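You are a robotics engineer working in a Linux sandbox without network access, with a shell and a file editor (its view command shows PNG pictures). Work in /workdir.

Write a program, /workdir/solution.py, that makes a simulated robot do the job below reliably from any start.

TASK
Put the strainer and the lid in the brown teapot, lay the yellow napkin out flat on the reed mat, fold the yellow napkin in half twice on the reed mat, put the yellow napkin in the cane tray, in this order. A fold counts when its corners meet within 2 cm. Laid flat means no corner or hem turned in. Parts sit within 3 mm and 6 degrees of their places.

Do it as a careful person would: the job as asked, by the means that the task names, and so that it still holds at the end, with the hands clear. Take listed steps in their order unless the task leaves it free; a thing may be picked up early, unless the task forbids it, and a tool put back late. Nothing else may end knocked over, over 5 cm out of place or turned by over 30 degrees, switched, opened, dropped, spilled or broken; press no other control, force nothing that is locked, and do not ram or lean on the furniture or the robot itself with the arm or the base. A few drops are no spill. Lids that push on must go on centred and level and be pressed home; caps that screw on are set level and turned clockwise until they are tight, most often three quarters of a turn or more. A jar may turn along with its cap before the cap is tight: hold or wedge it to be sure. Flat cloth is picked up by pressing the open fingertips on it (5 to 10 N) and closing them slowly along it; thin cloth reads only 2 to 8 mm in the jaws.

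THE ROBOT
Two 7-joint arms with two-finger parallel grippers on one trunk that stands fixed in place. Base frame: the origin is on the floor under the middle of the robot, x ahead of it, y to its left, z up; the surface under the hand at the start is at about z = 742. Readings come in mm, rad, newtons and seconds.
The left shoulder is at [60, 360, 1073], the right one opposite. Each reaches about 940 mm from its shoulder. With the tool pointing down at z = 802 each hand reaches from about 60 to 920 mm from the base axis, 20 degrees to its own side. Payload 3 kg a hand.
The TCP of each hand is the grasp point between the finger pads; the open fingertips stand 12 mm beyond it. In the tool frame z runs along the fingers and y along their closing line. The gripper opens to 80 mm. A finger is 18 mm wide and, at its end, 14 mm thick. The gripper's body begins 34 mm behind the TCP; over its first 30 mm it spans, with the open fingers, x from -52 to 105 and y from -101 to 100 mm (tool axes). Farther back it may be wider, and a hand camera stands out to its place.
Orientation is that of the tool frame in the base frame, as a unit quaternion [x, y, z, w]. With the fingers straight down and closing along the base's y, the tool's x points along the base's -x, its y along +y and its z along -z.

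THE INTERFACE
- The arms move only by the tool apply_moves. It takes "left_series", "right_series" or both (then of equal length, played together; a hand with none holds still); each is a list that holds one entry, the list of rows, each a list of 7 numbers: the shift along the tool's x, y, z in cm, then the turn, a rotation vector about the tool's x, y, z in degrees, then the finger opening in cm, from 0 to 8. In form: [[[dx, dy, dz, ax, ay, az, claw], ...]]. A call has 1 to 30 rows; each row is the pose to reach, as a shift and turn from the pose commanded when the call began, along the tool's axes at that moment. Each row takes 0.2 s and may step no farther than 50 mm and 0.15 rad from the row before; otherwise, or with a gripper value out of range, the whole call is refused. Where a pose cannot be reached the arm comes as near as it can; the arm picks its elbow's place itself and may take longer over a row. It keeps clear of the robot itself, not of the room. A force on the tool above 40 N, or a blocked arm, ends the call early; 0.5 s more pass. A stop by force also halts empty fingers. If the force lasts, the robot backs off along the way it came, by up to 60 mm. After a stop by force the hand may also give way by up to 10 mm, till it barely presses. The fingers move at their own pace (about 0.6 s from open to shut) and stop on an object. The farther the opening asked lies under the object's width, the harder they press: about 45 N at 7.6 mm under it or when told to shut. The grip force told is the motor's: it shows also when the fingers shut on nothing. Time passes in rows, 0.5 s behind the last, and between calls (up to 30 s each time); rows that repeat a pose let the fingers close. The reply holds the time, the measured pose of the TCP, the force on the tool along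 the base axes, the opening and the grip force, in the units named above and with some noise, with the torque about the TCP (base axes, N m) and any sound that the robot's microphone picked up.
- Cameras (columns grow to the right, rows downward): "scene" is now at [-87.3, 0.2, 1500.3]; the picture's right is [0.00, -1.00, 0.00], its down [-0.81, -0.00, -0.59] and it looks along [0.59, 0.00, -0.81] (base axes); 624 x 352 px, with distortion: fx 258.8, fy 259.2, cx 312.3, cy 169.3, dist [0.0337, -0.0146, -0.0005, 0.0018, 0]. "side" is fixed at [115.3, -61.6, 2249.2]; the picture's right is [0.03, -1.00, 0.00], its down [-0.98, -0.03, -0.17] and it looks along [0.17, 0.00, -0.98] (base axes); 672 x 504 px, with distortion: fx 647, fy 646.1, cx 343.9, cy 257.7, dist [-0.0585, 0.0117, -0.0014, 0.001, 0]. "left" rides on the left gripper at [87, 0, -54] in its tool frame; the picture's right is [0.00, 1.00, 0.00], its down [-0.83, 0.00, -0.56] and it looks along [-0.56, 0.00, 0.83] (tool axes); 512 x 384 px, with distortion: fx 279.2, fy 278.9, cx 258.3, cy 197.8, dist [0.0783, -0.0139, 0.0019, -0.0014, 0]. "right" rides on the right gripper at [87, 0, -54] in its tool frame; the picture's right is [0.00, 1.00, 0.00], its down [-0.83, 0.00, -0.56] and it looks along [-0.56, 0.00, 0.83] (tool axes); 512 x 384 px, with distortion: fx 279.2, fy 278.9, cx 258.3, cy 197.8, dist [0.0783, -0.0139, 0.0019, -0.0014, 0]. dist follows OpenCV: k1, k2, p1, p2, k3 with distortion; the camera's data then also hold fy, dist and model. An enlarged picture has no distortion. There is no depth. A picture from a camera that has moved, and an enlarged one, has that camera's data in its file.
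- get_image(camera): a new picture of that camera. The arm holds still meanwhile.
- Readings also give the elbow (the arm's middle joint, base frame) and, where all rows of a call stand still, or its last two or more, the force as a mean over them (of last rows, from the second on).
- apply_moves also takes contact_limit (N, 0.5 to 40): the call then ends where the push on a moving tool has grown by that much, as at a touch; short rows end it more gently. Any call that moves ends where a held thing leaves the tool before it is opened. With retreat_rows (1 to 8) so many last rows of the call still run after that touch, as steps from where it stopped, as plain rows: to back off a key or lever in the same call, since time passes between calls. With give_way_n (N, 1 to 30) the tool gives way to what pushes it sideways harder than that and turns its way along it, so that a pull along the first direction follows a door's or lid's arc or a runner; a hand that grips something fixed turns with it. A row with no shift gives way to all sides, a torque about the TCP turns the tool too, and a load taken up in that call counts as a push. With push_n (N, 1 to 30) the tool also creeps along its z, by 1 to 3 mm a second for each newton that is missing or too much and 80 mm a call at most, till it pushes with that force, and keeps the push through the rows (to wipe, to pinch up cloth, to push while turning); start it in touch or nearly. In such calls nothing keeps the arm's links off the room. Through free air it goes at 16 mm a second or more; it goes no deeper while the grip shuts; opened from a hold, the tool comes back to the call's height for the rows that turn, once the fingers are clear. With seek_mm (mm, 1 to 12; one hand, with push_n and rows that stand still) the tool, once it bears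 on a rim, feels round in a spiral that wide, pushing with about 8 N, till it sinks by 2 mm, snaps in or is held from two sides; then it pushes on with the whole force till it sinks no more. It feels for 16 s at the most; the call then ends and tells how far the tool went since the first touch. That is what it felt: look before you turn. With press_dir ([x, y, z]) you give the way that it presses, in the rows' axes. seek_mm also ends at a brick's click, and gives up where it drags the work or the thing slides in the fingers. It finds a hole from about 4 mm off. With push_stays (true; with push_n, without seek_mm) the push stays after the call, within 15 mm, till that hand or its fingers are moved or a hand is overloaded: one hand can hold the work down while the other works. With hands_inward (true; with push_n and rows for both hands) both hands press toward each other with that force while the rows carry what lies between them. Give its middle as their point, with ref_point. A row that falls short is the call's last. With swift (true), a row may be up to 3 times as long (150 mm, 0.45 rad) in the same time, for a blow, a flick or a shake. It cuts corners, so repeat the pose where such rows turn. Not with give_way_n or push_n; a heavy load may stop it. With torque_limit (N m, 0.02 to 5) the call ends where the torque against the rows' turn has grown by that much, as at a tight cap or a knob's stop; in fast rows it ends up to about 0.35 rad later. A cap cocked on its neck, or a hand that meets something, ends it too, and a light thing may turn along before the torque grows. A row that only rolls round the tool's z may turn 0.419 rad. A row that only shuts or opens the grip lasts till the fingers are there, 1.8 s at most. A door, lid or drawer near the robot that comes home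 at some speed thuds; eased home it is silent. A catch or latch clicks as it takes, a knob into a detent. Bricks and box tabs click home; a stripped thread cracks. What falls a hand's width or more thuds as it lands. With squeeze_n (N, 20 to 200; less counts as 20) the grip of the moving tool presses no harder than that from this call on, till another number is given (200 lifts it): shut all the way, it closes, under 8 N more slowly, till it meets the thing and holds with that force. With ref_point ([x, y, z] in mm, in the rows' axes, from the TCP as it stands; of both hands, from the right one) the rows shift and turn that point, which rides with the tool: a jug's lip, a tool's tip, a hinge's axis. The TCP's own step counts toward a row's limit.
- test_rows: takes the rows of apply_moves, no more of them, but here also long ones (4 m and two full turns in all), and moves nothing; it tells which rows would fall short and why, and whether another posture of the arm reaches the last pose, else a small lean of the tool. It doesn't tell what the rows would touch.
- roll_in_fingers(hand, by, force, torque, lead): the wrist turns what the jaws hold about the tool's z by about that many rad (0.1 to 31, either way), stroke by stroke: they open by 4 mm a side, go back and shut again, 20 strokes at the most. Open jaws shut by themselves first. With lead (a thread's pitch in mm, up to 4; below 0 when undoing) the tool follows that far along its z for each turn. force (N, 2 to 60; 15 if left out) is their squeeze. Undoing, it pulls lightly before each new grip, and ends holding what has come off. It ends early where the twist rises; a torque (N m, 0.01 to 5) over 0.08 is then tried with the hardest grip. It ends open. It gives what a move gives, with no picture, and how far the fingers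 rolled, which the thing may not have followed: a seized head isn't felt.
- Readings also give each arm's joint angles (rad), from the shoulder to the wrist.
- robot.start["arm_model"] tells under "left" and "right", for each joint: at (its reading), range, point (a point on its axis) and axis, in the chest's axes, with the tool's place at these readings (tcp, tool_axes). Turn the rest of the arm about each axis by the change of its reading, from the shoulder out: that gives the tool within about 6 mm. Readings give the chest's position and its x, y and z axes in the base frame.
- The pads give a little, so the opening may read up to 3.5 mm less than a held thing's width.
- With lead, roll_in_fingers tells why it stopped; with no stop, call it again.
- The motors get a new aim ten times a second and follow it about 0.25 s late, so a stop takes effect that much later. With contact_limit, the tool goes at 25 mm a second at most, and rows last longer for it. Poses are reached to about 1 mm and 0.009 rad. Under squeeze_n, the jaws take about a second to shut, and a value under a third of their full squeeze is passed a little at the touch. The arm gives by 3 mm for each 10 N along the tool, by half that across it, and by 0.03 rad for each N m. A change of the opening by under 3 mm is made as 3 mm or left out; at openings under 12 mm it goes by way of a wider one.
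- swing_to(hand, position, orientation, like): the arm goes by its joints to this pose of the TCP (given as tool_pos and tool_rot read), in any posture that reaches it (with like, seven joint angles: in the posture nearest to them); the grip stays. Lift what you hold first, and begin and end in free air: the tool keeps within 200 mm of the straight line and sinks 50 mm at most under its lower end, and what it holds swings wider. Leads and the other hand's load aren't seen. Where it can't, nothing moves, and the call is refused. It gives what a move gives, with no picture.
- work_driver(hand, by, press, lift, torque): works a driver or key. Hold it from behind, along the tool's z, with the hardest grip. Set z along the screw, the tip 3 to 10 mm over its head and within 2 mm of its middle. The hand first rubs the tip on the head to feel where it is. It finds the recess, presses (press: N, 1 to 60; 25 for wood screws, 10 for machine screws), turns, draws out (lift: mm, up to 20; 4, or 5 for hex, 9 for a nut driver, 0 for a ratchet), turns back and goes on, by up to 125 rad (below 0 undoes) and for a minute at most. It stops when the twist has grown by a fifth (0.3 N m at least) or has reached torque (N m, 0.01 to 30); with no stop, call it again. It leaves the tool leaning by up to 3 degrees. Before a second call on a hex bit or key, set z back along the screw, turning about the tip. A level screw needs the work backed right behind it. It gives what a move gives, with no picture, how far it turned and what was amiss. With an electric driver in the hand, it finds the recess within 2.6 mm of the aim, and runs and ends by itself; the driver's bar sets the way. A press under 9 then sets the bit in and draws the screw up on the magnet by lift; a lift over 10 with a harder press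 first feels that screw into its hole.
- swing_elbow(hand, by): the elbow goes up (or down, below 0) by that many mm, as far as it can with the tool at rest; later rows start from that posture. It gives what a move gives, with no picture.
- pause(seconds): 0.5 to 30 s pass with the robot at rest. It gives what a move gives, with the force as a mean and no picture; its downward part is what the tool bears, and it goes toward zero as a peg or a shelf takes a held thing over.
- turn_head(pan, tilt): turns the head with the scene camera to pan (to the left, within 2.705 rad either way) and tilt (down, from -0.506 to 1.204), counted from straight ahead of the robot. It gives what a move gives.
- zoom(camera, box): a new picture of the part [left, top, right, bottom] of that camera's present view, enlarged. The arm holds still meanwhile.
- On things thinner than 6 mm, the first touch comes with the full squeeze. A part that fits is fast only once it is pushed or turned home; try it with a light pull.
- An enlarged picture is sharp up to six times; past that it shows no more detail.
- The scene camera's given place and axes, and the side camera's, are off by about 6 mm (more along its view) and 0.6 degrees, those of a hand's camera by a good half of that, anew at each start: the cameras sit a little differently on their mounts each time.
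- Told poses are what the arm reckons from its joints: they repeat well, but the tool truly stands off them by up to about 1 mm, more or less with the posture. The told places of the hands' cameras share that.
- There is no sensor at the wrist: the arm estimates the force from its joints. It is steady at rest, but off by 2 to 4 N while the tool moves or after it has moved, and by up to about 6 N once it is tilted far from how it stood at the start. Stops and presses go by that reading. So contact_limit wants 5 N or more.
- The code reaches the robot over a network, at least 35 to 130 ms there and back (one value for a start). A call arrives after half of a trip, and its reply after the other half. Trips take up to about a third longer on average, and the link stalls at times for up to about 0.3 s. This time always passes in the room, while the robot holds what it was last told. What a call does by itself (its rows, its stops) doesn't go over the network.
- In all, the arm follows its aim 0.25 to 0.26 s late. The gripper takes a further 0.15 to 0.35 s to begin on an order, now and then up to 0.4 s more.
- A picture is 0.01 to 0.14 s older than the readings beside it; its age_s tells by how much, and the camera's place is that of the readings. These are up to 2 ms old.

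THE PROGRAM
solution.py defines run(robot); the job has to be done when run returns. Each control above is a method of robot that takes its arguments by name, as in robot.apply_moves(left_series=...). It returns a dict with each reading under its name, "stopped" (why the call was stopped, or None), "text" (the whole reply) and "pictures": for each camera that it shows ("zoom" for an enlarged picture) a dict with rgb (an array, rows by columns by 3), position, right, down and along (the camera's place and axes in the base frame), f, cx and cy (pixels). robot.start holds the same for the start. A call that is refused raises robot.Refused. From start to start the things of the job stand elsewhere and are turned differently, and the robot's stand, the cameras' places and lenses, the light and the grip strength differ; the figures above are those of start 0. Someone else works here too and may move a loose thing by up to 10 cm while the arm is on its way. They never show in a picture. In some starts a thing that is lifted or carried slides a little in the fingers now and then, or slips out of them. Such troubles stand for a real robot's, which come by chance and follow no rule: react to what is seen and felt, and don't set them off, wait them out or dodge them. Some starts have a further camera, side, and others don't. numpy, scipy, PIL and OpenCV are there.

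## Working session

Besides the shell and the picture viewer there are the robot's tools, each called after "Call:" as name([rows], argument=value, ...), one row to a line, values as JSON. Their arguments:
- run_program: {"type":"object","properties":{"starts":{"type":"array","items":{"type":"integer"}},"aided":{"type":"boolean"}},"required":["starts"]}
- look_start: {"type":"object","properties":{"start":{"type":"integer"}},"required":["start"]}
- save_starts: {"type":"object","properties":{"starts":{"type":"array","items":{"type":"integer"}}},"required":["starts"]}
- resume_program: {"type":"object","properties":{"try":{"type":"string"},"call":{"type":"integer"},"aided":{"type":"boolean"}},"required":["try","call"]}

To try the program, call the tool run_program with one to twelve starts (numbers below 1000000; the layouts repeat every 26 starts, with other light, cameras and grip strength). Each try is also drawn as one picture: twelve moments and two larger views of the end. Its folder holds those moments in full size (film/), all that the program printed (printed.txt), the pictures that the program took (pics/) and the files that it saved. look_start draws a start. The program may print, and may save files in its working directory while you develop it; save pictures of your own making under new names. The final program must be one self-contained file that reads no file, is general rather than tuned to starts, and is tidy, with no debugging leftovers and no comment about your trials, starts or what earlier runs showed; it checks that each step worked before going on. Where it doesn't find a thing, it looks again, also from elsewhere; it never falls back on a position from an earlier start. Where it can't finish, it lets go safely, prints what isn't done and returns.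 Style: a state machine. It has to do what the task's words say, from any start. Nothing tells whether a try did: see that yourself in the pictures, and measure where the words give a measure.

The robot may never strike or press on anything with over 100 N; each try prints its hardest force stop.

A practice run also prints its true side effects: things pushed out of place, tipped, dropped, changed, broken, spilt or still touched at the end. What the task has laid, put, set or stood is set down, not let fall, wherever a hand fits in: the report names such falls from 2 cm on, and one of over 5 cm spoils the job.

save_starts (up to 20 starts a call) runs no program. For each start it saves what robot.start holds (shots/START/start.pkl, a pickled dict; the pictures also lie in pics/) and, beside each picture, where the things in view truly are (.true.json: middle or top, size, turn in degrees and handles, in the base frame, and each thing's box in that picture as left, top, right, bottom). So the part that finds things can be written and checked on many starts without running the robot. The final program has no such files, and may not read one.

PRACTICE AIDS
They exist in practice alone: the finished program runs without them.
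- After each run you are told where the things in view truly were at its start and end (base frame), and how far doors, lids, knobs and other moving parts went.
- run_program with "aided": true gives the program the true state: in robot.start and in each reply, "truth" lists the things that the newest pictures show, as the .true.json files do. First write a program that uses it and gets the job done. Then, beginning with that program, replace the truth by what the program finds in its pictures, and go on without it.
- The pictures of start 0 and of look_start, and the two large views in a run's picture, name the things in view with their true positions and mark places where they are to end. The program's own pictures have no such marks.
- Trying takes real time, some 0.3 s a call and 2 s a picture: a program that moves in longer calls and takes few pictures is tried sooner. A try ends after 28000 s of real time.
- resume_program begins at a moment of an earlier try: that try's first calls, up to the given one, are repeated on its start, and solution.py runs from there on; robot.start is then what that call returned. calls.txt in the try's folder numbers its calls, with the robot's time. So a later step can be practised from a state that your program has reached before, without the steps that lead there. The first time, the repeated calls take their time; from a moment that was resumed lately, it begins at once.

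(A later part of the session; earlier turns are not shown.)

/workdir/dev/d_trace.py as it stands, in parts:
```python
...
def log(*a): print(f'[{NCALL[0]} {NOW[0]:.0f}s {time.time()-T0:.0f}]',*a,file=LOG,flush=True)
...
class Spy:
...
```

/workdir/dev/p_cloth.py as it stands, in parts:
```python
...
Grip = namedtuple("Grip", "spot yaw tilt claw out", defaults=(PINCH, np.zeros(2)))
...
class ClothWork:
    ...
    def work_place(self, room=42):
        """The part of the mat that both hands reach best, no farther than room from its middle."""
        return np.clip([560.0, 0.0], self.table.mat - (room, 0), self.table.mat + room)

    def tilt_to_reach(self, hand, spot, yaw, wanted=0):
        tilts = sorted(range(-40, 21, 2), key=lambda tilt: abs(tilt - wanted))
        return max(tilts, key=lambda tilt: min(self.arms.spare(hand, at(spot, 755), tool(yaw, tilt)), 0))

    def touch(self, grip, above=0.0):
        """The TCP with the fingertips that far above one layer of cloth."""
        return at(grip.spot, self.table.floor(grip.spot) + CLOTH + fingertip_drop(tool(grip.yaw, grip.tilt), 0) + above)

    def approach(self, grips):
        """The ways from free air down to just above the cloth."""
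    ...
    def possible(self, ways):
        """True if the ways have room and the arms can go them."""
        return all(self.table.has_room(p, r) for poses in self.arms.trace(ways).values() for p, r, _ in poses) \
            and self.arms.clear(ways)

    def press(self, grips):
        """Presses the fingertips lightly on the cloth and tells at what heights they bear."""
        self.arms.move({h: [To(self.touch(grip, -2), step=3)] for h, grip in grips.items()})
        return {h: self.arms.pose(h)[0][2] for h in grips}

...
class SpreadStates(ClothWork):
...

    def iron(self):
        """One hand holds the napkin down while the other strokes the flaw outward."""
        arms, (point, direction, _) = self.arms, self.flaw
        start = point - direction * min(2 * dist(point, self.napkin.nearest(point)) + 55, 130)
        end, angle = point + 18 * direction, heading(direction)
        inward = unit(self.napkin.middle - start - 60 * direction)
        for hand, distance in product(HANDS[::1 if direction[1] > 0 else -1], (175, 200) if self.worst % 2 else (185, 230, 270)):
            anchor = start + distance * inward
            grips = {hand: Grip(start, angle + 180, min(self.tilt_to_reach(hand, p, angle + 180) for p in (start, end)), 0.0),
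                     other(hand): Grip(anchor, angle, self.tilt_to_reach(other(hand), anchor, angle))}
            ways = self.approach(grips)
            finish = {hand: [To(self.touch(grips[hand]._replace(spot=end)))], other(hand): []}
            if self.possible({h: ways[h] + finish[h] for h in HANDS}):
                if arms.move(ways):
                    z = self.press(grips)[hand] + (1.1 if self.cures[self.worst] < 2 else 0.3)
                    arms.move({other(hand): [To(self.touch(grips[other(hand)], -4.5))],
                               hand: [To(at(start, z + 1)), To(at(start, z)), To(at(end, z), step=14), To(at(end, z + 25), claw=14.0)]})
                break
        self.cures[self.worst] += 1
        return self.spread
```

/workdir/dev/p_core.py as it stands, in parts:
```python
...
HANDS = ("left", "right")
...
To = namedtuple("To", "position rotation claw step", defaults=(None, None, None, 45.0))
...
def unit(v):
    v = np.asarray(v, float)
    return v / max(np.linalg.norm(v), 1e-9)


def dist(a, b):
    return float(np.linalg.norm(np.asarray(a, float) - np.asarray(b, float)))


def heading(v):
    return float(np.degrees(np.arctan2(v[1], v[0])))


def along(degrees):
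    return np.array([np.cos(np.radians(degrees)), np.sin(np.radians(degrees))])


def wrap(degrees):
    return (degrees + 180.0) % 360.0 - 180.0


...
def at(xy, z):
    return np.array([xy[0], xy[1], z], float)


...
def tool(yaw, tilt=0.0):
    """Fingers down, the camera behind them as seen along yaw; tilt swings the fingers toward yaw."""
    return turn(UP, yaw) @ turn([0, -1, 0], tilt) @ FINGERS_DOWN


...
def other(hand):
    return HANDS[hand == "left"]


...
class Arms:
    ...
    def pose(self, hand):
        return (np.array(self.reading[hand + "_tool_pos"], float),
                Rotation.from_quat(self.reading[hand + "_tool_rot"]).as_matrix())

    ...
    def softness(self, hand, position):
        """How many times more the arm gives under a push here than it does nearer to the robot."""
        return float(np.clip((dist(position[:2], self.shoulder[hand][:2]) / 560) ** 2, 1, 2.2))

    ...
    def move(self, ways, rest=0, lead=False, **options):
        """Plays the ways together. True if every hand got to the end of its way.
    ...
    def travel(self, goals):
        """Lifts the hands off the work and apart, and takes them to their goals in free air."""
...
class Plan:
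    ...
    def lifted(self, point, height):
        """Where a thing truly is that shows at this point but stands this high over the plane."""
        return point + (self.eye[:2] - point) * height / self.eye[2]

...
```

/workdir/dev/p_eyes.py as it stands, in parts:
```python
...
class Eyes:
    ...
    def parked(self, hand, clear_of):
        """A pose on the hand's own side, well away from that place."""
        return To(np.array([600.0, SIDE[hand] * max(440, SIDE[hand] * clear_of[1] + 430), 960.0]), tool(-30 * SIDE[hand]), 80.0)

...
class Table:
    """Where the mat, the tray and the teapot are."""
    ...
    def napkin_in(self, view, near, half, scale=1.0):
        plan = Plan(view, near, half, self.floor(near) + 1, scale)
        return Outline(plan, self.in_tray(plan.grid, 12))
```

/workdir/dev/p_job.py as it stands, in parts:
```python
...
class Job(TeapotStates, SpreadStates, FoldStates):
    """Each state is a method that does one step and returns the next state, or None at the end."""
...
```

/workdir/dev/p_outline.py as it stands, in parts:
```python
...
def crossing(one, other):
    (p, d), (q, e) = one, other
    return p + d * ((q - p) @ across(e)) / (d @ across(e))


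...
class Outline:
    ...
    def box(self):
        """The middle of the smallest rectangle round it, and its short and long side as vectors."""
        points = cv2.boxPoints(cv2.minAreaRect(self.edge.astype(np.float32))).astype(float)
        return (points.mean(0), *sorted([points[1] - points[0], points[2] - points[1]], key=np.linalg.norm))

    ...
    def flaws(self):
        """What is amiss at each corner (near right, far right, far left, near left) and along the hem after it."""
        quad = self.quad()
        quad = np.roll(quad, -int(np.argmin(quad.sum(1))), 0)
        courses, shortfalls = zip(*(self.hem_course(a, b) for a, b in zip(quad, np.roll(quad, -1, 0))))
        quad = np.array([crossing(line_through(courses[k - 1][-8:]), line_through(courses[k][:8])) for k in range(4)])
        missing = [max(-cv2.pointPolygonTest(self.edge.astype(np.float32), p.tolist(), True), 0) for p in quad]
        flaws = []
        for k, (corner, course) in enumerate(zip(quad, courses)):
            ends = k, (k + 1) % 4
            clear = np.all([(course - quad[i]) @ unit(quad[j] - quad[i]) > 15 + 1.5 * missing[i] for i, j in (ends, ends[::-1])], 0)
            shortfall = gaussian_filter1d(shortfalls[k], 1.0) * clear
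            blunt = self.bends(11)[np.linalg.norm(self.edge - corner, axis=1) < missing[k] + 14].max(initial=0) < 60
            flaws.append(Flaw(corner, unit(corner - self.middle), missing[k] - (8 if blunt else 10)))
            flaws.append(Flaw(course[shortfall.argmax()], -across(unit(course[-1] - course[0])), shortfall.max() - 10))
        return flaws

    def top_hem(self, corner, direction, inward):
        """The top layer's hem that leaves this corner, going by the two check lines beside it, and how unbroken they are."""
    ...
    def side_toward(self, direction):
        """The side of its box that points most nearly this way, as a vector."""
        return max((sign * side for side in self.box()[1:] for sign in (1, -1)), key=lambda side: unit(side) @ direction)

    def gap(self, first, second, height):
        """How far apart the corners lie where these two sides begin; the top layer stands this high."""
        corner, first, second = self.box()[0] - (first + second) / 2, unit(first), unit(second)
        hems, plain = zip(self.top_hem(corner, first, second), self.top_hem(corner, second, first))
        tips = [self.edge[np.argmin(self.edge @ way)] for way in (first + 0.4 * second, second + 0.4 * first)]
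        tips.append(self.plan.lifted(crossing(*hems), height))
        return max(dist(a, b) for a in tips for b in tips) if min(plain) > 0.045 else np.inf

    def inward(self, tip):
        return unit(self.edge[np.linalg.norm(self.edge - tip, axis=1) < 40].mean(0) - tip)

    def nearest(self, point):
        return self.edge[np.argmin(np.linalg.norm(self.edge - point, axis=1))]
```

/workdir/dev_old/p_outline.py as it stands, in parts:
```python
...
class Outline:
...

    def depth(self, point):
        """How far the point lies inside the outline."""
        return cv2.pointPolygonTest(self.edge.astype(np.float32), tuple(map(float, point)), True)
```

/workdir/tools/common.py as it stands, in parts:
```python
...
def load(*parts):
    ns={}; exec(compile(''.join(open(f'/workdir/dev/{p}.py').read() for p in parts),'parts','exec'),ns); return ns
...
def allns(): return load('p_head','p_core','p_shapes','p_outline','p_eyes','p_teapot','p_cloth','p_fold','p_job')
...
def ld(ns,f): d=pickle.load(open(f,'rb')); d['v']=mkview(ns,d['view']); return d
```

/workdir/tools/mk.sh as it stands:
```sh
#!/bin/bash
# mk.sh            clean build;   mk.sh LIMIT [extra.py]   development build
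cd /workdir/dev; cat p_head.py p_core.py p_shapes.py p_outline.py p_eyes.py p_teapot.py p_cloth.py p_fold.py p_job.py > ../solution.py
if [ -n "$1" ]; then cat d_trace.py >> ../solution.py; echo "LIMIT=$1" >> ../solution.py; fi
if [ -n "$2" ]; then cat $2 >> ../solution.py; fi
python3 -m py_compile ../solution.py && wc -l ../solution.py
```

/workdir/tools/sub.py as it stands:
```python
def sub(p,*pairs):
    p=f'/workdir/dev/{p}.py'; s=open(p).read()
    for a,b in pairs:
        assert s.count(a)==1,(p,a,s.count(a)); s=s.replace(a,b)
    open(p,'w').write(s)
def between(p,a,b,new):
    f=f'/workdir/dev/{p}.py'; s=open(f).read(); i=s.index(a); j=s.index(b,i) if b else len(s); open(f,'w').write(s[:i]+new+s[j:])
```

```bash
cd /workdir; cat > tools/pk.py <<'E'
import sys; sys.path.insert(0,'/workdir/tools')
from common import *
import json
ns=allns(); globals().update({k:ns[k] for k in('unit','dist','across','crossing','Table')})
rows=[]
for run in sys.argv[1].split(','):
  for r in sorted(glob.glob(f'/workdir/runs/{run}*')):
    # layer order from the log
    orders=[]; st={}; kind=None; near=None
    for l in open(r+'/log.txt'):
        if 'STATE fold_' in l: kind=l.split()[-1]
        if ' QUAD ' in l: Q=np.array(json.loads(l.split('QUAD')[1]))
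        if ' STAGE start' in l:
            C0=np.array(json.loads(l.split('start')[1])['C'])
            if kind=='fold_once': near=np.argsort(C0[:,0])[:2]
            elif near is not None:
                d=unit(Q[1:3].mean(0)-Q[[0,3]].mean(0)); o=np.argsort(C0[:,:2]@d); src,dst=o[:2],o[2:]
                orders.append((int(l[1:].split()[0]),[*sorted(dst,key=lambda k:k in near),*sorted(src,key=lambda k:k not in near)],Q))
    for f in sorted(glob.glob(r+'/v*check_*napkin.pkl')):
        d=ld(ns,f)
        if d['did'] not in('fold_again','stow') or len(d.get('creases',[]))!=2: continue
        n=int(f.split('/v')[1][:4]); c=[x for x in orders if x[0]<n]
        if not c: continue
        _,order,Q=c[-1]
        Cn=np.array(d['truth']['yellow napkin']['own_corners'],float)[order]
        t=Table(None,None); t.mat,t.tray,t.tray_yaw=d['mat'],d['tray'],d['tray_yaw']
        o=t.napkin_in(d['v'],d['c'],280)
        if np.linalg.norm(o.box()[2])>200: continue
        o.plan.rgb=o.plan.rgb.astype(np.float16); 
        rows.append(dict(name=r.split('/')[-1][:3]+'_'+r.split('start')[-1]+f'_{n}',did=d['did'],C=Cn,Q=Q,creases=d['creases'],o={**o.__dict__,'plan':o.plan.__dict__,'corners':[]}))
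pickle.dump(rows,open('/tmp/pk.pkl','wb')); print(len(rows))
E
python3 tools/pk.py 067,080,081,082,083
cat > tools/pk2.py <<'E'
import sys; sys.path.insert(0,'/workdir/tools')
from common import *
ns=allns(); globals().update({k:ns[k] for k in('unit','dist','across','crossing','Table','line_through')})
def outlines():
    for r in pickle.load(open('/tmp/pk.pkl','rb')):
        o=ns['Outline'].__new__(ns['Outline']); o.__dict__.update(r['o']); p=ns['Plan'].__new__(ns['Plan']); p.__dict__.update(r['o']['plan']); o.plan=p; r['o']=o; yield r
def i(v): return '('+','.join(f'{x:3.0f}' for x in v)+')'
if __name__=='__main__':
  for r in outlines():
    o,Cn=r['o'],r['C']; s=[o.side_toward(c) for c in r['creases']]; a,b=map(unit,s); corner=o.box()[0]-(s[0]+s[1])/2
    (h1,p1),(h2,p2)=o.top_hem(corner,a,b),o.top_hem(corner,b,a); top=o.plan.lifted(crossing(h1,h2),9)
    # lengths of the top layer from its corner to the creases
    def reach(way,side):
        off=(o.edge-top)@side; al=(o.edge-top)@way; m=(off>12)&(off<45)&(al>80); return np.median(al[m]) if m.any() else 0
    Fa,Fb=reach(a,b),reach(b,a)
    R=Cn-Cn[0]; D2=np.linalg.norm(Cn[:,None,:2]-Cn[:,:2],axis=-1).max(); D3=np.linalg.norm(Cn[:,None]-Cn,axis=-1).max()
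    print(r['name'].ljust(12),r['did'][-4:],f'est {o.gap(*s,9):3.0f} true {D2:3.0f}/{D3:3.0f} v',i(-R[1:,:2]@b),'u',i(R[1:,:2]@a),'z',i(R[1:,2]),'toperr',i([(top-Cn[3,:2])@-b,(top-Cn[3,:2])@a]),f'F {Fa:.0f} {Fb:.0f}','box',i(np.linalg.norm(s,axis=1)),'mem',i([((o.edge-r['Q'][1:3].mean(0))@-b).max(),(top-r['Q'][1:3].mean(0))@-b]) if r['did']!='stow' else '')
E
python3 tools/pk2.py
```

```text
79
080_165_187  gain est  17 true  20/ 24 v (  3,  1,-15) u (  1, -9, -7) z (  4, 13, 17) toperr (  2, -2) F 155 128 box (157,154) mem (  8,-15)
080_165_197  stow est  17 true  19/ 23 v (  3,  2,-14) u (  2, -9, -7) z (  4, 13, 17) toperr (  2, -2) F 155 123 box (158,149) mem 
080_165_209  stow est  36 true  34/ 38 v (-13,-23,-34) u ( -2,-12, -7) z (  5, 14, 15) toperr (  1,  0) F 153 115 box (158,158) mem 
080_165_331  gain est   7 true  11/ 18 v (  5,  8,  1) u ( -2, -6,-11) z (  1,  0, 14) toperr ( -3,  4) F 145 139 box (154,151) mem (  4, -8)
080_165_343  stow est  19 true  15/ 21 v (  4,  6, -7) u ( -1, -4,-11) z (  0,  0, 14) toperr (  2,  5) F 149 129 box (155,146) mem 
080_166_207  gain est  22 true  16/ 16 v (  1,  9, -7) u (  1, -4, -5) z (  0,  3,  3) toperr ( -0, -2) F 152 129 box (156,154) mem ( 13,-11)
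080_166_376  gain est  27 true  15/ 19 v ( -2,-12,-13) u ( -2,  6, -8) z ( 10, 13, 11) toperr ( -7,  5) F 147 127 box (155,152) mem (  7,-18)
080_167_156  gain est  17 true  13/ 17 v ( -7, -9,-11) u ( -4, -7, -6) z ( -2,  2, 11) toperr ( -2, -3) F 152 132 box (156,157) mem (  7,-15)
080_167_168  stow est  22 true  17/ 18 v (-15,-14,-16) u ( -7,-11, -8) z ( -9, -5,  3) toperr ( -5, -4) F 151 125 box (156,151) mem 
080_168_373  gain est  23 true  26/ 27 v (  4, 26, 11) u (  5,  3, 13) z (  0,  6,  8) toperr ( -9, -8) F 142 132 box (153,158) mem ( 12,-13)
080_169_143  gain est  11 true  11/ 16 v ( -3, -7,-11) u (  7, -1,  2) z (  0, 11, 12) toperr ( -2, -0) F 146 134 box (152,150) mem ( -3,-17)
080_169_156  stow est  22 true  26/ 30 v ( -4,-17,-26) u (  5, -3, -1) z (  1, 14, 14) toperr (  3, -0) F 149 125 box (154,151) mem 
080_170_161  gain est  11 true  16/ 20 v (  1, 15,  8) u ( -7, -4, -3) z (  2, 12, 12) toperr (  1, -0) F 143 142 box (154,155) mem ( 10, -3)
080_170_173  stow est  10 true  12/ 18 v (  0, 10, -2) u ( -8, -5, -6) z (  2, 14, 12) toperr (  1, -3) F 147 133 box (153,149) mem 
080_171_163  gain est  12 true  17/ 21 v (  1, -5,-15) u (  3, -2, -3) z (  2, 12, 14) toperr (  5,  6) F 146 135 box (155,154) mem (  5,-11)
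080_171_176  stow est  19 true  25/ 28 v ( -6,-13,-25) u (  5, -2, -3) z (  3, 13, 13) toperr (  6,  2) F 146 129 box (153,150) mem 
080_172_273  gain est  18 true  21/ 23 v (  6,  2,-15) u (  3, -1,  0) z (  3, 10, 14) toperr (  2, -3) F 152 129 box (155,153) mem (  5,-19)
080_172_286  stow est  23 true  23/ 24 v (  5, -1,-17) u (  4, -3, -2) z (  3,  8, 11) toperr (  1, -4) F 153 125 box (157,149) mem 
080_173_190  gain est  11 true  13/ 14 v (  1, -4, -7) u (  7, -4,  1) z (  5,  6, 12) toperr ( -2, -2) F 145 132 box (153,151) mem ( -0,-15)
080_173_202  stow est  18 true  17/ 18 v ( -1,-10,-14) u (  6, -9, -2) z (  6,  5, 12) toperr ( -0, -4) F 150 128 box (154,148) mem 
080_175_281  gain est   4 true  10/ 12 v (  1,  4, -2) u (  3, -7, -4) z (  5,  3, 11) toperr (  2,  1) F 149 146 box (157,154) mem (  0, -6)
080_175_293  stow est  14 true  16/ 18 v ( -0,  2,-14) u (  2, -6, -5) z (  7,  6, 11) toperr (  2,  2) F 148 130 box (156,148) mem 
080_176_165  gain est   3 true   9/ 13 v (  2,  6,  1) u (  7, -2,  3) z (  0,  9, 11) toperr (  4, -3) F 145 145 box (153,150) mem (  2, -2)
080_176_177  stow est   4 true   9/ 13 v (  4,  8,  3) u (  7, -1,  4) z (  1, 10, 12) toperr (  3, -4) F 145 137 box (152,150) mem 
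080_176_189  stow est  12 true  15/ 17 v ( -3, -6,-15) u (  2, -4,  0) z (  0,  7,  8) toperr (  2, -4) F 148 131 box (152,146) mem 
081_178_250  gain est inf true 179/179 v ( -5, -3,-113) u ( -2, -7,134) z (  3,  6,  7) toperr (110,-134) F 142 142 box (153,152) mem (  5, -3)
081_179_186  gain est  13 true  35/ 36 v ( 11, 28, 16) u (-15,-21, -7) z (  1,  9, 14) toperr (  5, -2) F 144 147 box (164,161) mem ( 21,  7)
081_179_198  stow est  15 true  22/ 25 v (  1, -1,-17) u (-17,-22, -7) z (  2, 11, 15) toperr (  7, -1) F 139 130 box (161,147) mem 
081_180_203  gain est  27 true  40/ 40 v ( -5, 12, -5) u (-18,-19, 17) z (  2, 11, 10) toperr ( 12,-11) F 130 144 box (163,159) mem ( 18,  4)
081_181_178  gain est   8 true  27/ 30 v (  4, 26, 25) u (  6, -9, -2) z (  0,  7, 17) toperr ( -0, -0) F 139 151 box (155,166) mem ( 36, 27)
081_181_190  stow est   8 true  34/ 35 v (  4, 34, 28) u (  7,  4,  5) z (  0,  8, 11) toperr ( -2,  1) F 140 144 box (150,166) mem 
081_187_251  gain est  28 true  31/ 32 v ( -1, 16,-12) u (-22,-27,-12) z (  0,  0,  8) toperr (  3,  4) F 139 126 box (163,155) mem ( 14,-14)
081_188_221  gain est inf true 208/208 v (  7, 22,-115) u (-18,-27,129) z (  0,  6, 10) toperr (133,-151) F 157 153 box (164,165) mem ( 19,  7)
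082_208_219  gain est  13 true  13/ 13 v ( -1, -1,-12) u (  1, -7, -3) z (  2, -2,  3) toperr ( -1, -2) F 149 133 box (158,151) mem ( -7,-23)
082_208_232  stow est  26 true  24/ 25 v ( -4, -8,-23) u (  1, -8, -6) z (  6,  0,  5) toperr (  2, -2) F 151 122 box (159,149) mem 
082_209_162  gain est  15 true  27/ 27 v (  1, 25, 14) u ( -8,-10,-15) z (  1,  3,  7) toperr ( -2,  2) F 154 146 box (157,163) mem ( 25,  9)
082_210_243  gain est  19 true  12/ 16 v ( -2, 10,  2) u ( -1, -3,  3) z (  0, 10,  9) toperr ( -4, -2) F 144 135 box (151,159) mem ( 11,-12)
082_210_255  stow est  19 true  15/ 19 v ( -4, -5,-15) u ( -2, -3,  1) z (  1, 13, 12) toperr ( -3, -4) F 147 125 box (153,150) mem 
082_212_194  gain est  11 true  13/ 17 v (  0,  8, -3) u (-10, -9, -2) z (  0,  3, 14) toperr (  2, -0) F 136 139 box (154,154) mem (  8, -6)
082_212_206  stow est   8 true  14/ 16 v ( -1,  2, -7) u (-14,-12, -7) z (  0,  4, 13) toperr (  1, -1) F 139 126 box (152,145) mem 
082_213_195  gain est   6 true  10/ 10 v (  2, 10,  8) u ( -4, -2,  1) z (  1,  3,  4) toperr ( -3, -3) F 144 142 box (154,150) mem (  4, -3)
082_213_209  stow est  18 true  11/ 11 v ( -3,  3, -8) u ( -4, -2, -2) z (  3,  6,  4) toperr ( -3, -4) F 150 126 box (153,149) mem 
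082_216_220  gain est   6 true  10/ 18 v (  5,  8,  8) u (  0, -6, -4) z (  0, 15, 16) toperr (  7, -1) F 151 147 box (156,154) mem ( 15,  8)
082_216_233  stow est   2 true   7/ 18 v (  3,  4, -3) u (  0, -4, -3) z (  0, 17, 16) toperr (  8, -4) F 151 137 box (156,151) mem 
082_218_167  gain est   9 true  13/ 19 v ( -1, 12,  9) u ( -2, -4,  4) z (  4, 14, 12) toperr (  0, -2) F 142 143 box (155,153) mem ( 12,  2)
082_218_179  stow est  15 true  11/ 21 v (  3, 11,  4) u (  0,  2,  5) z (  5, 18, 10) toperr ( -3, -3) F 142 132 box (154,157) mem 
082_224_196  gain est  13 true  20/ 20 v ( -1, 19, 12) u ( -4, -3, -9) z (  1,  3,  5) toperr ( -6,  3) F 143 140 box (154,158) mem ( 16,  1)
082_224_208  stow est  22 true  21/ 21 v (  3, 21,  7) u (  1,  3, -8) z (  1,  3,  7) toperr ( -3,  4) F 145 136 box (157,157) mem 
082_227_187  gain est  11 true  27/ 27 v (  2, 27, 20) u ( -5, -0, -5) z (  1,  1,  3) toperr ( -2, -1) F 151 148 box (154,162) mem ( 24,  9)
083_237_164  gain est  16 true  20/ 22 v ( -2, 11, -9) u ( -3, -9,-12) z (  3, 10, 16) toperr (  8,  4) F 150 140 box (158,157) mem (  8, -8)
083_237_176  stow est  11 true  20/ 21 v (  0, 14, -6) u ( -1, -4, -6) z (  4, 10, 16) toperr (  9,  3) F 147 136 box (156,155) mem 
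083_237_257  gain est  18 true  16/ 21 v ( -2, 11, -5) u ( -3,-12,-13) z (  0,  7, 15) toperr (  1, -0) F 157 134 box (159,153) mem ( 10, -9)
083_237_271  stow est  17 true  19/ 20 v ( -1, 12, -7) u ( -2,-10,-10) z (  0,  8, 15) toperr (  1, -2) F 156 131 box (159,152) mem 
083_237_355  gain est  22 true  24/ 25 v ( -2,  6,-18) u ( -2,-11, -8) z (  0,  0,  8) toperr (  6, -5) F 158 133 box (156,157) mem ( 10,-14)
083_237_367  stow est  19 true  24/ 25 v ( -1,  1,-23) u ( -1, -8, -3) z (  0,  3,  7) toperr (  6, -5) F 155 127 box (160,150) mem 
083_241_136  gain est  39 true  45/ 48 v (  1, 20, -7) u (  1, 28, -8) z (  2,  0, 18) toperr (  2, -5) F 155 138 box (157,162) mem ( 15, -9)
083_241_334  gain est  20 true  19/ 20 v ( -1, 15,  0) u ( -8,-12,-17) z (  1,  4, 10) toperr ( -1,  3) F 151 138 box (159,161) mem ( 15, -8)
083_243_188  gain est  15 true  19/ 22 v (  2, 18,  6) u (  1, -8,  3) z (  0, 10, 15) toperr ( -1, -7) F 151 138 box (156,158) mem ( 11, -9)
083_243_200  stow est  13 true  17/ 21 v ( -6,  5, -9) u ( -2,-14, -7) z (  0, 12, 17) toperr (  2, -8) F 160 128 box (164,151) mem 
083_243_333  gain est  16 true  17/ 17 v ( -2, 15,  7) u ( -3, -7,-10) z (  0,  2,  8) toperr ( -5, -5) F 154 134 box (155,160) mem ( 14, -1)
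083_243_345  stow est  14 true  17/ 18 v ( -5, 10, -2) u ( -1, -8,-12) z (  0,  6,  8) toperr ( -3, -3) F 155 131 box (157,153) mem 
083_245_256  gain est  12 true  16/ 20 v ( -5, 11, -1) u ( -0,  1,  1) z (  0, -2, 14) toperr ( -1, -3) F 150 137 box (154,151) mem (  4, -9)
083_245_268  stow est  20 true  21/ 25 v ( -6,  2,-19) u ( -1,  3,  2) z ( -1,  0, 14) toperr ( -1, -1) F 145 127 box (150,150) mem 
083_246_205  gain est  17 true  21/ 22 v (  1, 21,  1) u ( -2,  1, -6) z (  1,  6, 15) toperr (  9,  4) F 148 142 box (155,153) mem ( 14,  4)
083_246_218  stow est   9 true  20/ 20 v ( -2, 11, -8) u ( -2, -2, -7) z (  0, 12, 17) toperr (  9,  1) F 150 133 box (154,144) mem 
083_246_405  gain est   4 true  38/ 38 v ( -2, 30, 26) u (  1, 22,  5) z (  1,  0, 11) toperr (  1,  3) F 139 151 box (155,158) mem ( 18, 13)
083_246_419  stow est  16 true  33/ 33 v ( -3, 25, 11) u (  1, 19,  4) z (  1,  0, 17) toperr (  4,  1) F 142 140 box (150,157) mem 
083_247_182  gain est  18 true  15/ 15 v (  0, 11, -1) u (  6, -5, -8) z (  1,  0,  8) toperr ( -8,  2) F 154 134 box (157,156) mem (  5,-16)
083_247_194  stow est  17 true  16/ 16 v ( -1, 10, -4) u (  5, -6, -5) z (  1,  1,  9) toperr ( -3,  0) F 150 131 box (156,154) mem 
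083_247_301  gain est   9 true  31/ 31 v ( -1, 29, 18) u ( -0,  2,  4) z (  1,  0,  1) toperr (  1,  1) F 143 150 box (153,160) mem ( 26, 17)
083_247_313  stow est  11 true  28/ 28 v ( -5, 23, 10) u (  2,  5,  8) z (  1,  0,  2) toperr (  5, -1) F 142 140 box (153,155) mem 
083_249_305  gain est inf true 110/110 v ( -6, 19,-89) u ( -3,  3, 24) z (  5,  7,  6) toperr (111, -9) F 129 159 box (154,163) mem ( 19, 17)
083_249_381  gain est   3 true  28/ 29 v (  1, 28, 27) u ( -1,  5,  4) z (  1,  8,  9) toperr (  5, -1) F 144 157 box (154,160) mem ( 24, 21)
083_249_394  stow est  16 true  28/ 30 v ( -1, 26, 16) u ( -1,  7,  1) z (  1, 11, 12) toperr (  5, -3) F 151 146 box (154,160) mem 
083_251_188  gain est   4 true  21/ 23 v (  4, 21, 19) u ( -2, -4,  2) z (  0,  8, 11) toperr (  3, -4) F 145 152 box (154,165) mem ( 24, 14)
083_251_264  gain est   8 true  15/ 18 v ( -3,  8,  4) u (  6, -4, -5) z (  1, 10, 12) toperr (  5,  5) F 145 143 box (155,156) mem ( 11, -2)
083_251_276  stow est  10 true  11/ 17 v ( -2,  4, -4) u (  7, -2, -3) z (  1, 11, 14) toperr (  5,  5) F 142 134 box (151,149) mem 
083_251_394  gain est  13 true  18/ 21 v ( -2, 16, 13) u ( -1, -5, -5) z (  0, 10, 11) toperr (  1, -6) F 155 145 box (156,161) mem ( 19,  5)
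083_257_240  gain est inf true 169/169 v ( -2,  8,-95) u (-19,-25,109) z (  2, 10, 16) toperr (104,-135) F 160 146 box (161,152) mem (  3, -2)
```

```bash
cd /workdir; cat > tools/f5.py <<'E'
import sys,glob,re,json,numpy as np
def i(v): return '('+','.join(f'{x:3.0f}' for x in v)+')'
rows=[]
for run in sys.argv[1].split(','):
  for f in sorted(glob.glob(f'/workdir/runs/{run}*/log.txt')):
    st={}; kind=None; sc=''
    for l in open(f):
        if 'STATE fold_' in l: kind=l.split()[-1]; st={} if kind=='fold_again' else st
        if ' QUAD ' in l: Q=np.array(json.loads(l.split('QUAD')[1]))
        if ' SCOOP ' in l: sc=l.split('SCOOP')[1].strip()
        if ' STAGE ' in l:
            m=re.search(r'STAGE (\S+) (.*)',l); S={k:np.array(v) for k,v in json.loads(m[2]).items()}
            if kind=='fold_once':
                if m[1]=='start': near=np.argsort(S['C'][:,0])[:2]
                continue
            st[m[1]]=S
            if m[1]!='done' or 'open' not in st or 'grip' not in st: continue
            d=Q[1:3].mean(0)-Q[[0,3]].mean(0); L=np.linalg.norm(d); d/=L; C0=st['start']['C']; o=np.argsort(C0[:,:2]@d); src,dst=o[:2],o[2:]
            s=np.array([-d[1],d[0]]); sg=np.sign(s@(C0[:,:2].mean(0)-Q.mean(0))); s*=sg; h='L' if sg>0 else 'R'
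            order=[*sorted(dst,key=lambda k:k in near),*sorted(src,key=lambda k:k not in near)]
            A=st['arc7']; t=order[2:]; ref=A[h][:2]
            if (st['done']['C'][t,:2]-ref).dot(d).min()<-20: continue
            out=f.split('runs/')[1][:3]+'_'+f.split('start')[1].split('/')[0]+f' {h} '
            out+='start-edge '+i((C0[t,:2]-(Q[[0,3]].mean(0)))@d)+' grip '+i((C0[t,:2]-st['grip'][h][:2])@d)+' tipz '+i(A['C'][t,2]-A[h][2])+' o'+i(A['o'])
            for k in('arc7','open','done'): out+=f' {k} '+i((st[k]['C'][t,:2]-ref)@d)+'z'+i(st[k]['C'][t,2]-742)
            out+=' zopen'+i([st['open']['L'][2]-754,st['open']['R'][2]-754])+' base '+i([(st['done']['C'][order[0],:2]-ref)@d,(st['open']['C'][order[0],:2]-ref)@d])
            rows.append(((st['done']['C'][t,:2]-ref).dot(d).mean(),out))
for r in sorted(rows): print(r[1])
E
python3 tools/f5.py 081,082,083
```

```text
082_208 L start-edge ( 10,  6) grip (-41,-45) tipz (  5,-12) o(  2,  3) arc7 ( -1,  0)z( 30, 13) open ( 26,  9)z(  4,  8) done ( 22, 10)z(  2,  7) zopen(  4,  6) base ( 23, 26)
081_180 R start-edge (  3,  6) grip (-44,-42) tipz ( -2, -7) o(  3,  2) arc7 ( -1,  0)z( 22, 17) open ( 26, 20)z( 15, 11) done ( 34, 17)z( 12, 11) zopen(  5,  3) base ( 22, 25)
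083_237 R start-edge (  5,  8) grip (-43,-40) tipz (  9, -2) o(  7,  2) arc7 ( -1, -1)z( 33, 22) open ( 39, 13)z(  1, 10) done ( 37, 14)z(  1,  9) zopen(  5,  4) base ( 31, 33)
081_187 L start-edge (  3,  3) grip (-42,-42) tipz (  0,-12) o(  2,  2) arc7 (  0,  0)z( 24, 12) open ( 36, 12)z( 10, 14) done ( 40, 12)z(  1,  9) zopen(  3,  6) base ( 24, 27)
083_247 R start-edge (  7,  2) grip (-41,-46) tipz (  9, -3) o(  2,  2) arc7 ( -0, -1)z( 36, 24) open ( 36, 17)z(  3, 16) done ( 34, 21)z(  1,  9) zopen(  5,  4) base ( 22, 24)
082_212 R start-edge (  3,  6) grip (-40,-37) tipz ( 10,-13) o(  3,  2) arc7 ( -1,  1)z( 35, 12) open ( 36, 14)z(  6, 16) done ( 33, 22)z(  4, 15) zopen(  5,  4) base ( 24, 26)
083_237 R start-edge (  6,  7) grip (-43,-42) tipz (  7,-13) o(  2,  3) arc7 ( -1, -1)z( 32, 12) open ( 36,  8)z( 17, 18) done ( 37, 17)z( 11, 17) zopen(  5,  4) base ( 27, 29)
083_241 R start-edge ( 11,  6) grip (-39,-44) tipz (  4,-12) o(  3,  3) arc7 ( -2, -1)z( 29, 13) open ( 36, 13)z(  8, 16) done ( 37, 22)z(  4, 10) zopen(  5,  4) base ( 22, 24)
081_179 R start-edge (  2,  6) grip (-45,-41) tipz ( -2,-12) o(  3,  3) arc7 ( -1,  0)z( 21, 11) open ( 34, 11)z( 12, 15) done ( 36, 24)z(  9, 14) zopen(  5,  3) base (  9, 12)
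081_185 R start-edge (  4,  5) grip (-45,-44) tipz ( -2,-11) o(  2,  3) arc7 ( -2, -0)z( 22, 13) open ( 34, 10)z( 11, 19) done ( 34, 26)z(  9, 12) zopen(  5,  3) base ( 20, 22)
082_210 R start-edge (  3,  5) grip (-44,-43) tipz ( -2, -8) o(  3,  3) arc7 ( -0, -0)z( 22, 16) open ( 35, 18)z( 13, 15) done ( 35, 26)z( 11, 10) zopen(  6,  4) base ( 25, 26)
083_237 R start-edge (  4,  2) grip (-43,-44) tipz ( -9,-16) o(  3,  3) arc7 ( -1, -1)z( 16,  9) open ( 32, 11)z( 14, 18) done ( 40, 24)z(  8, 16) zopen(  5,  4) base ( 29, 31)
083_243 R start-edge (  5,  8) grip (-45,-42) tipz (-10,-12) o(  2,  3) arc7 ( -2, -1)z( 15, 13) open ( 33, 16)z( 16, 17) done ( 38, 26)z( 11, 16) zopen(  4,  4) base ( 21, 22)
083_251 R start-edge (  5,  2) grip (-42,-45) tipz ( -7,-13) o(  2,  3) arc7 ( -0, -0)z( 18, 12) open ( 28, 19)z( 15, 15) done ( 35, 30)z( 11, 13) zopen(  5,  4) base ( 27, 30)
083_245 R start-edge (  6,  2) grip (-40,-44) tipz ( 10,-13) o(  6,  2) arc7 ( -1,  0)z( 36, 13) open ( 42, 16)z(  1, 19) done ( 39, 27)z(  1, 17) zopen(  5,  4) base ( 28, 31)
082_216 R start-edge (  4,  0) grip (-43,-47) tipz ( -3, -6) o(  3,  3) arc7 ( -1, -1)z( 20, 17) open ( 22, 21)z( 21, 22) done ( 34, 34)z( 16, 17) zopen(  5,  4) base ( 26, 29)
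082_213 L start-edge (  7,  3) grip (-40,-45) tipz (  8,  6) o(  2,  4) arc7 ( -1,  0)z( 33, 31) open ( 37, 34)z( 10,  9) done ( 36, 35)z(  6,  7) zopen(  3,  5) base ( 27, 27)
083_251 R start-edge (  8,  1) grip (-41,-47) tipz ( -1, -9) o(  3,  3) arc7 ( -0, -0)z( 24, 16) open ( 34, 25)z( 12, 16) done ( 37, 34)z( 11, 12) zopen(  5,  4) base ( 21, 25)
083_246 L start-edge (  2,  4) grip (-47,-45) tipz ( -5,-13) o(  3,  3) arc7 ( -1, -0)z( 20, 12) open ( 34, 15)z( 14, 18) done ( 46, 26)z(  7, 16) zopen(  4,  5) base ( 25, 27)
083_241 R start-edge (  6, 11) grip (-42,-37) tipz ( -2,-15) o(  3,  2) arc7 (  0, -1)z( 24, 11) open ( 27, -3)z( 34, 23) done ( 51, 25)z(  1, 19) zopen(  5,  4) base ( 32, 33)
081_181 R start-edge (  4,  2) grip (-43,-45) tipz ( -1,-13) o(  2,  3) arc7 (  0, -0)z( 24, 12) open ( 34, -3)z( 12, 11) done ( 39, 38)z(  9, 19) zopen(  5,  3) base ( 14, 16)
083_243 R start-edge (  3,  4) grip (-44,-43) tipz (  9,-14) o(  3,  3) arc7 ( -1, -0)z( 34, 11) open ( 42, 18)z( 10, 15) done ( 43, 35)z(  3,  9) zopen(  4,  4) base ( 29, 29)
082_224 R start-edge (  2,  1) grip (-40,-41) tipz ( 10,  2) o(  2,  2) arc7 ( -0, -1)z( 34, 26) open ( 45, 32)z(  4, 14) done ( 43, 36)z(  4,  6) zopen(  5,  3) base ( 24, 26)
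083_251 R start-edge ( -1, -2) grip (-40,-42) tipz (-11,-14) o(  2,  4) arc7 ( -1, -0)z( 15, 12) open ( 36, 20)z( 16, 18) done ( 40, 38)z(  9, 12) zopen(  5,  4) base ( 19, 21)
082_218 R start-edge (  1, -1) grip (-45,-47) tipz (-14,-15) o(  2,  3) arc7 (  1, -0)z( 11, 10) open ( 30, 34)z( 22, 21) done ( 44, 41)z( 15, 13) zopen(  5,  3) base ( 32, 34)
083_249 L start-edge (  2, -1) grip (-45,-47) tipz ( -7, -8) o(  4,  3) arc7 ( -1, -1)z( 17, 16) open ( 41, 39)z( 17, 17) done ( 51, 49)z( 10, 11) zopen(  4,  5) base ( 23, 24)
083_246 L start-edge (  6,  2) grip (-41,-45) tipz (  7,-14) o(  3,  3) arc7 ( -3, -0)z( 31, 10) open ( 42,  4)z(  1, 21) done ( 52, 48)z(  1, 12) zopen(  4,  5) base ( 22, 23)
082_227 R start-edge (  2,  7) grip (-46,-40) tipz (  8,  4) o(  3,  3) arc7 ( -0, -1)z( 33, 29) open ( 54, -0)z(  3, 29) done ( 54, 47)z(  2,  4) zopen(  5,  4) base ( 27, 29)
083_247 R start-edge (  3,  9) grip (-45,-39) tipz ( 20,  2) o(  3,  2) arc7 ( -4, -0)z( 45, 27) open ( 61,  3)z(  1, 31) done ( 58, 47)z(  1,  2) zopen(  6,  4) base ( 29, 32)
082_209 L start-edge ( 12,  4) grip (-37,-45) tipz ( 13,  6) o(  2,  3) arc7 ( -3, -1)z( 37, 30) open ( 61, 43)z(  3, 16) done ( 66, 55)z(  4,  8) zopen(  3,  4) base ( 40, 42)
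```

```bash
cd /workdir; cp -r dev dev_bak_1230; python3 - <<'E'
import sys; sys.path.insert(0,'tools')
from sub import *
between('p_cloth','    def iron(self):','', '''    def iron_plans(self, start, end):
        """Which hand may stroke from start to end and where the other may hold, the straightest pull first."""
        angle, inward = heading(end - start), heading(self.napkin.middle - start - 60 * unit(end - start))
        for swing, (distance, flip) in product((0, 40, -40, 65, -65), ((180, 180), (225, 180), (225, 0))):
            anchor, yaw = start + distance * along(inward + swing), angle + swing
            if self.napkin.depth(anchor) > 12:
                hand = HANDS[int(start[1] < anchor[1])]
                tilt = min(self.tilt_to_reach(hand, spot, yaw + flip) for spot in (start, end))
                yield hand, {hand: Grip(start, yaw + flip, tilt, 0.0),
                             other(hand): Grip(anchor, yaw, self.tilt_to_reach(other(hand), anchor, yaw))}

    def iron(self):
        """One hand holds the napkin down while the other strokes the flaw outward."""
        arms, (point, direction, _) = self.arms, self.flaw
        start, end = point - direction * min(2 * dist(point, self.napkin.nearest(point)) + 55, 130), point + 18 * direction
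        for hand, grips in self.iron_plans(start, end):
            ways, holder = self.approach(grips), other(hand)
            if self.possible({hand: ways[hand] + [To(self.touch(grips[hand]._replace(spot=end)))], holder: ways[holder]}):
                if arms.move(ways):
                    z = self.press(grips)[hand] + (1.1 if self.cures[self.worst] < 2 else 0.3)
                    hold = self.touch(grips[holder], -3 - 1.5 * arms.softness(holder, grips[holder].spot))
                    arms.move({holder: [To(hold)],
                               hand: [To(at(start, z + 1)), To(at(start, z)), To(at(end, z), step=14), To(at(end, z + 25), claw=14.0)]})
                self.cures[self.worst] += 1
                return self.spread
        return self.turn_round
''')
sub('p_outline',("""        missing = [max(-cv2.pointPolygonTest(self.edge.astype(np.float32), p.tolist(), True), 0) for p in quad]""","""        missing = [max(-self.depth(p), 0) for p in quad]"""),
("""    def inward(self, tip):""",'''    def depth(self, point):
        """How far inside the edge the point lies."""
        return cv2.pointPolygonTest(self.edge.astype(np.float32), point.tolist(), True)

    def inward(self, tip):'''))
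E
cat > dev/x_lab.py <<'E'
def run(robot):
    j=Job(Spy(robot)); JOB[0]=j; a=j.arms; h='left'; REC=[]
    def rv(r0,r1): return Rotation.from_matrix(r1@r0.T).as_rotvec()*1000
    def probe(tag):
        for p,y in (((650,150,950),0),((450,520,1000),-30),((700,420,900),-60),((480,150,1100),10)):
            a.move({h:[To(np.array(p,float),tool(y))]}); print(tag,p,a.pose(h)[0]-a.aim[h][0],rv(a.aim[h][1],a.pose(h)[1])); REC.append((tag,a.aim[h],a.pose(h)))
    a.move({'right':[j.eyes.parked('right',(0,0))]})
    probe('base')
    for k in range(2):
        goal=np.array([600.,440,960]),tool(-30+40*k)
        if k: a.move({h:[To(*goal)]}); J=[float(x) for x in a.reading['left_joint angles']]; J[2]+=0.7; ok=a.swing(h,*goal,like=J)
        else: ok=a.swing(h,*goal)
        print('swing',ok,a.pose(h)[0]-goal[0],rv(goal[1],a.pose(h)[1])); REC.append(('swing',goal,a.pose(h))); a.aim[h]=goal; probe('swung')
    a.move({h:[To(np.array([520.,520,790]),tool(0),0.)]}); R=a.aim[h][1]
    a.move({h:[To(np.array([520.,520,745]),step=5)]},contact_limit=6); print('stop',a.reading['stopped'],a.pose(h)[0],rv(R,a.pose(h)[1])); REC.append(('stop',(a.pose(h)[0],R),a.pose(h)))
    a.aim[h]=(a.pose(h)[0],R); a.move({h:[To(np.array([520.,520,950]))]}); probe('stopped')
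    a.move({h:[To(np.array([880.,420,960]),tool(0))]}); print('short',a.reading['text'][:400],a.pose(h)[0],rv(tool(0),a.pose(h)[1]),a.aim[h][0]); REC.append(('short',a.aim[h],a.pose(h))); probe('short')
    pickle.dump(REC,open('rec.pkl','wb'))
    a.travel({x:j.eyes.parked(x,(0,0)) for x in HANDS})
    class N: 
        def depth(s,p): return 150-np.abs(p-s.middle).max()
    for mat in ((465,-20),(715,-120),(515,80),(615,30),(665,-270)):
        t=j.table; t.mat=np.array(mat,float); t.tray=t.mat+(-18,-350); t.pot=t.mat+(105,-350); j.napkin=n=N(); n.middle=j.work_place(); out=[]
        for k,off in enumerate(((-1,-1),(0.3,-1),(1,-1),(1,0.2),(1,1),(-0.3,1),(-1,1),(-1,-0.2))):
            point=n.middle+148*np.array(off); d=unit(np.trunc(off)); start,end=point-d*(85 if k%2==0 else 80),point+18*d; res='-'
            for c,(hand,grips) in enumerate(j.iron_plans(start,end)):
                ways=j.approach(grips)
                if j.possible({hand: ways[hand] + [To(j.touch(grips[hand]._replace(spot=end)))], other(hand): ways[other(hand)]}):
                    res=f"{c}{hand[0]}/{wrap(grips[other(hand)].yaw-heading(d)):.0f}/{wrap(grips[hand].yaw-grips[other(hand)].yaw):.0f}/{dist(grips['left'].spot,grips['right'].spot):.0f}"; break
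            out.append(f'{k}:{res}')
        print(mat,*out)
E
tools/mk.sh 100 x_lab.py
```

```text
1887 ../solution.py
```

Call:
run_program(starts=[259], aided=true)

```text
start 259: the program ran to its end; ended at 79 s after 97 calls; force stops 0; side effects: none; picture: runs/084_start259/film.png
truly, at the start (base frame, mm): teapot strainer middle [794.0, 28.0, 768.0], turned -100.0 degrees; brown teapot lid middle [895.0, 57.0, 756.0], turned 172.0 degrees; yellow napkin middle [602.0, 105.0, 759.0], its own corners [[505.0, 102.0, 741.0], [543.0, 33.0, 741.0], [682.0, 47.0, 742.0], [584.0, 124.0, 776.0]], 23% lying open; reed mat top [665.0, -270.0, 742.0], turned 0.0 degrees; tea tray top [647.0, -620.0, 745.0], turned -90.0 degrees
truly, at the end (base frame, mm): teapot strainer middle [794.0, 28.0, 768.0], turned -100.0 degrees; brown teapot lid middle [895.0, 57.0, 756.0], turned 172.0 degrees; yellow napkin middle [602.0, 105.0, 759.0], its own corners [[505.0, 102.0, 741.0], [543.0, 33.0, 741.0], [682.0, 47.0, 742.0], [584.0, 124.0, 776.0]], 23% lying open; reed mat top [665.0, -270.0, 742.0], turned 0.0 degrees; tea tray top [647.0, -620.0, 745.0], turned -90.0 degrees; cane tray middle [647.0, -620.0, 751.0], turned -90.0 degrees; brown teapot middle [770.0, -620.0, 785.0], turned -90.0 degrees; small oil dish middle [712.0, 800.0, 751.0], turned -90.0 degrees
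base (650, 150, 950) [0.1 1.1 0.1] [0. 0. 0.]
base (450, 520, 1000) [-0.1  1.5  0.4] [-3.  -3.3 -2.2]
base (700, 420, 900) [-0.5  0.5 -0.1] [ 2.7  0.7 -4.5]
base (480, 150, 1100) [ 0.2 -0.1  0. ] [1.5 6.2 1.7]
swing True [ 0.5 -0.4  0. ] [ 3.9 -1.  -2.2]
swung (650, 150, 950) [0.  0.1 0. ] [0. 4. 6.]
swung (450, 520, 1000) [-0.9 -0.3 -0.1] [-4.4 -0.9 -0.3]
swung (700, 420, 900) [ 0.3 -0.2  0.6] [ 0.3  4.5 -1.8]
swung (480, 150, 1100) [ 0.4  0.  -0.4] [ 2.2 -1.8  1.7]
swing True [ 0.1 -0.9 -0.2] [-0.2  2.  -4.3]
swung (650, 150, 950) [ 0.5 -0.6 -0.2] [2. 2. 2.]
swung (450, 520, 1000) [0.1 0.3 0.3] [-5.8  1.6 -4.7]
swung (700, 420, 900) [-0.7  0.8  0.9] [-3.7 -2.5  2.7]
swung (480, 150, 1100) [ 0.7  0.4 -0.4] [ 1.6  4.2 -2.3]
stop stopped in row 9 (left hand): the force on the tool changed by as much as was asked; the commanded pose now lies on the row's line, as far along as the tool got [520.4 519.8 752.3] [ 2.  4. -4.]
stopped (650, 150, 950) [-0.6  0.9 -0.1] [ 2.  2. -2.]
stopped (450, 520, 1000) [ 0.2  0.  -0.1] [-1.  -3.9  3.6]
stopped (700, 420, 900) [ 0.3 -1.2 -0.3] [-0.7  2.7 -1.8]
stopped (480, 150, 1100) [ 0.2 -0.3  0.1] [ 6.3 -3.5  1.7]
short t: 59.8
left_tool_pos: [859.0, 405.4, 966.8]
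left_tool_rot: [-0.004, 1.0, 0.0, 0.001]
left_ft_force: [0.2, -0.2, -0.9]
left_ft_torque: [0.12, 0.15, 0.18]
left_opening: 0.0
left_grasp_force: 17.9
left_joint angles: [-0.122, 1.185, 0.243, 0.463, -0.227, 1.506, -0.007]
left_elbow: [383.1, 380.1, 1117.9]
left hand out of reach, approached as far as the arm can: row 12 (row 12: the arm is stretched; sh [859.  405.4 966.8] [ 0. -2.  8.] [859.  405.4 966.8]
short (650, 150, 950) [-0.1  0.3  0.5] [6. 2. 4.]
short (450, 520, 1000) [-0.1 -0.2  0.4] [ 0.   0.  -2.2]
short (700, 420, 900) [-1.6  1.6  0.8] [-4.5  0.3  4.4]
short (480, 150, 1100) [-0.2  0.2  0.4] [ 3.6  4.3 -0.3]
(465, -20) 0:0r/0/-180/180 1:0r/0/-180/180 2:0r/0/-180/180 3:0l/0/-180/180 4:0l/0/-180/180 5:0l/0/-180/180 6:0l/0/-180/180 7:0r/0/-180/180
(715, -120) 0:0r/-0/-180/180 1:0r/0/-180/180 2:2r/0/0/225 3:- 4:- 5:0l/0/-180/180 6:0l/0/-180/180 7:1r/40/-180/180
(515, 80) 0:0r/0/-180/180 1:- 2:0r/0/-180/180 3:0l/0/-180/180 4:0l/0/-180/180 5:0l/0/-180/180 6:0l/0/-180/180 7:0r/0/-180/180
(615, 30) 0:0r/0/-180/180 1:1r/40/-180/180 2:8r/-40/0/225 3:0l/0/-180/180 4:0l/0/-180/180 5:0l/0/-180/180 6:0l/0/-180/180 7:0r/0/-180/180
(665, -270) 0:3r/40/-180/180 1:0r/0/-180/180 2:2r/0/0/225 3:3r/-40/-180/225 4:- 5:0l/0/-180/180 6:1l/0/-180/225 7:1r/40/-180/180
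```

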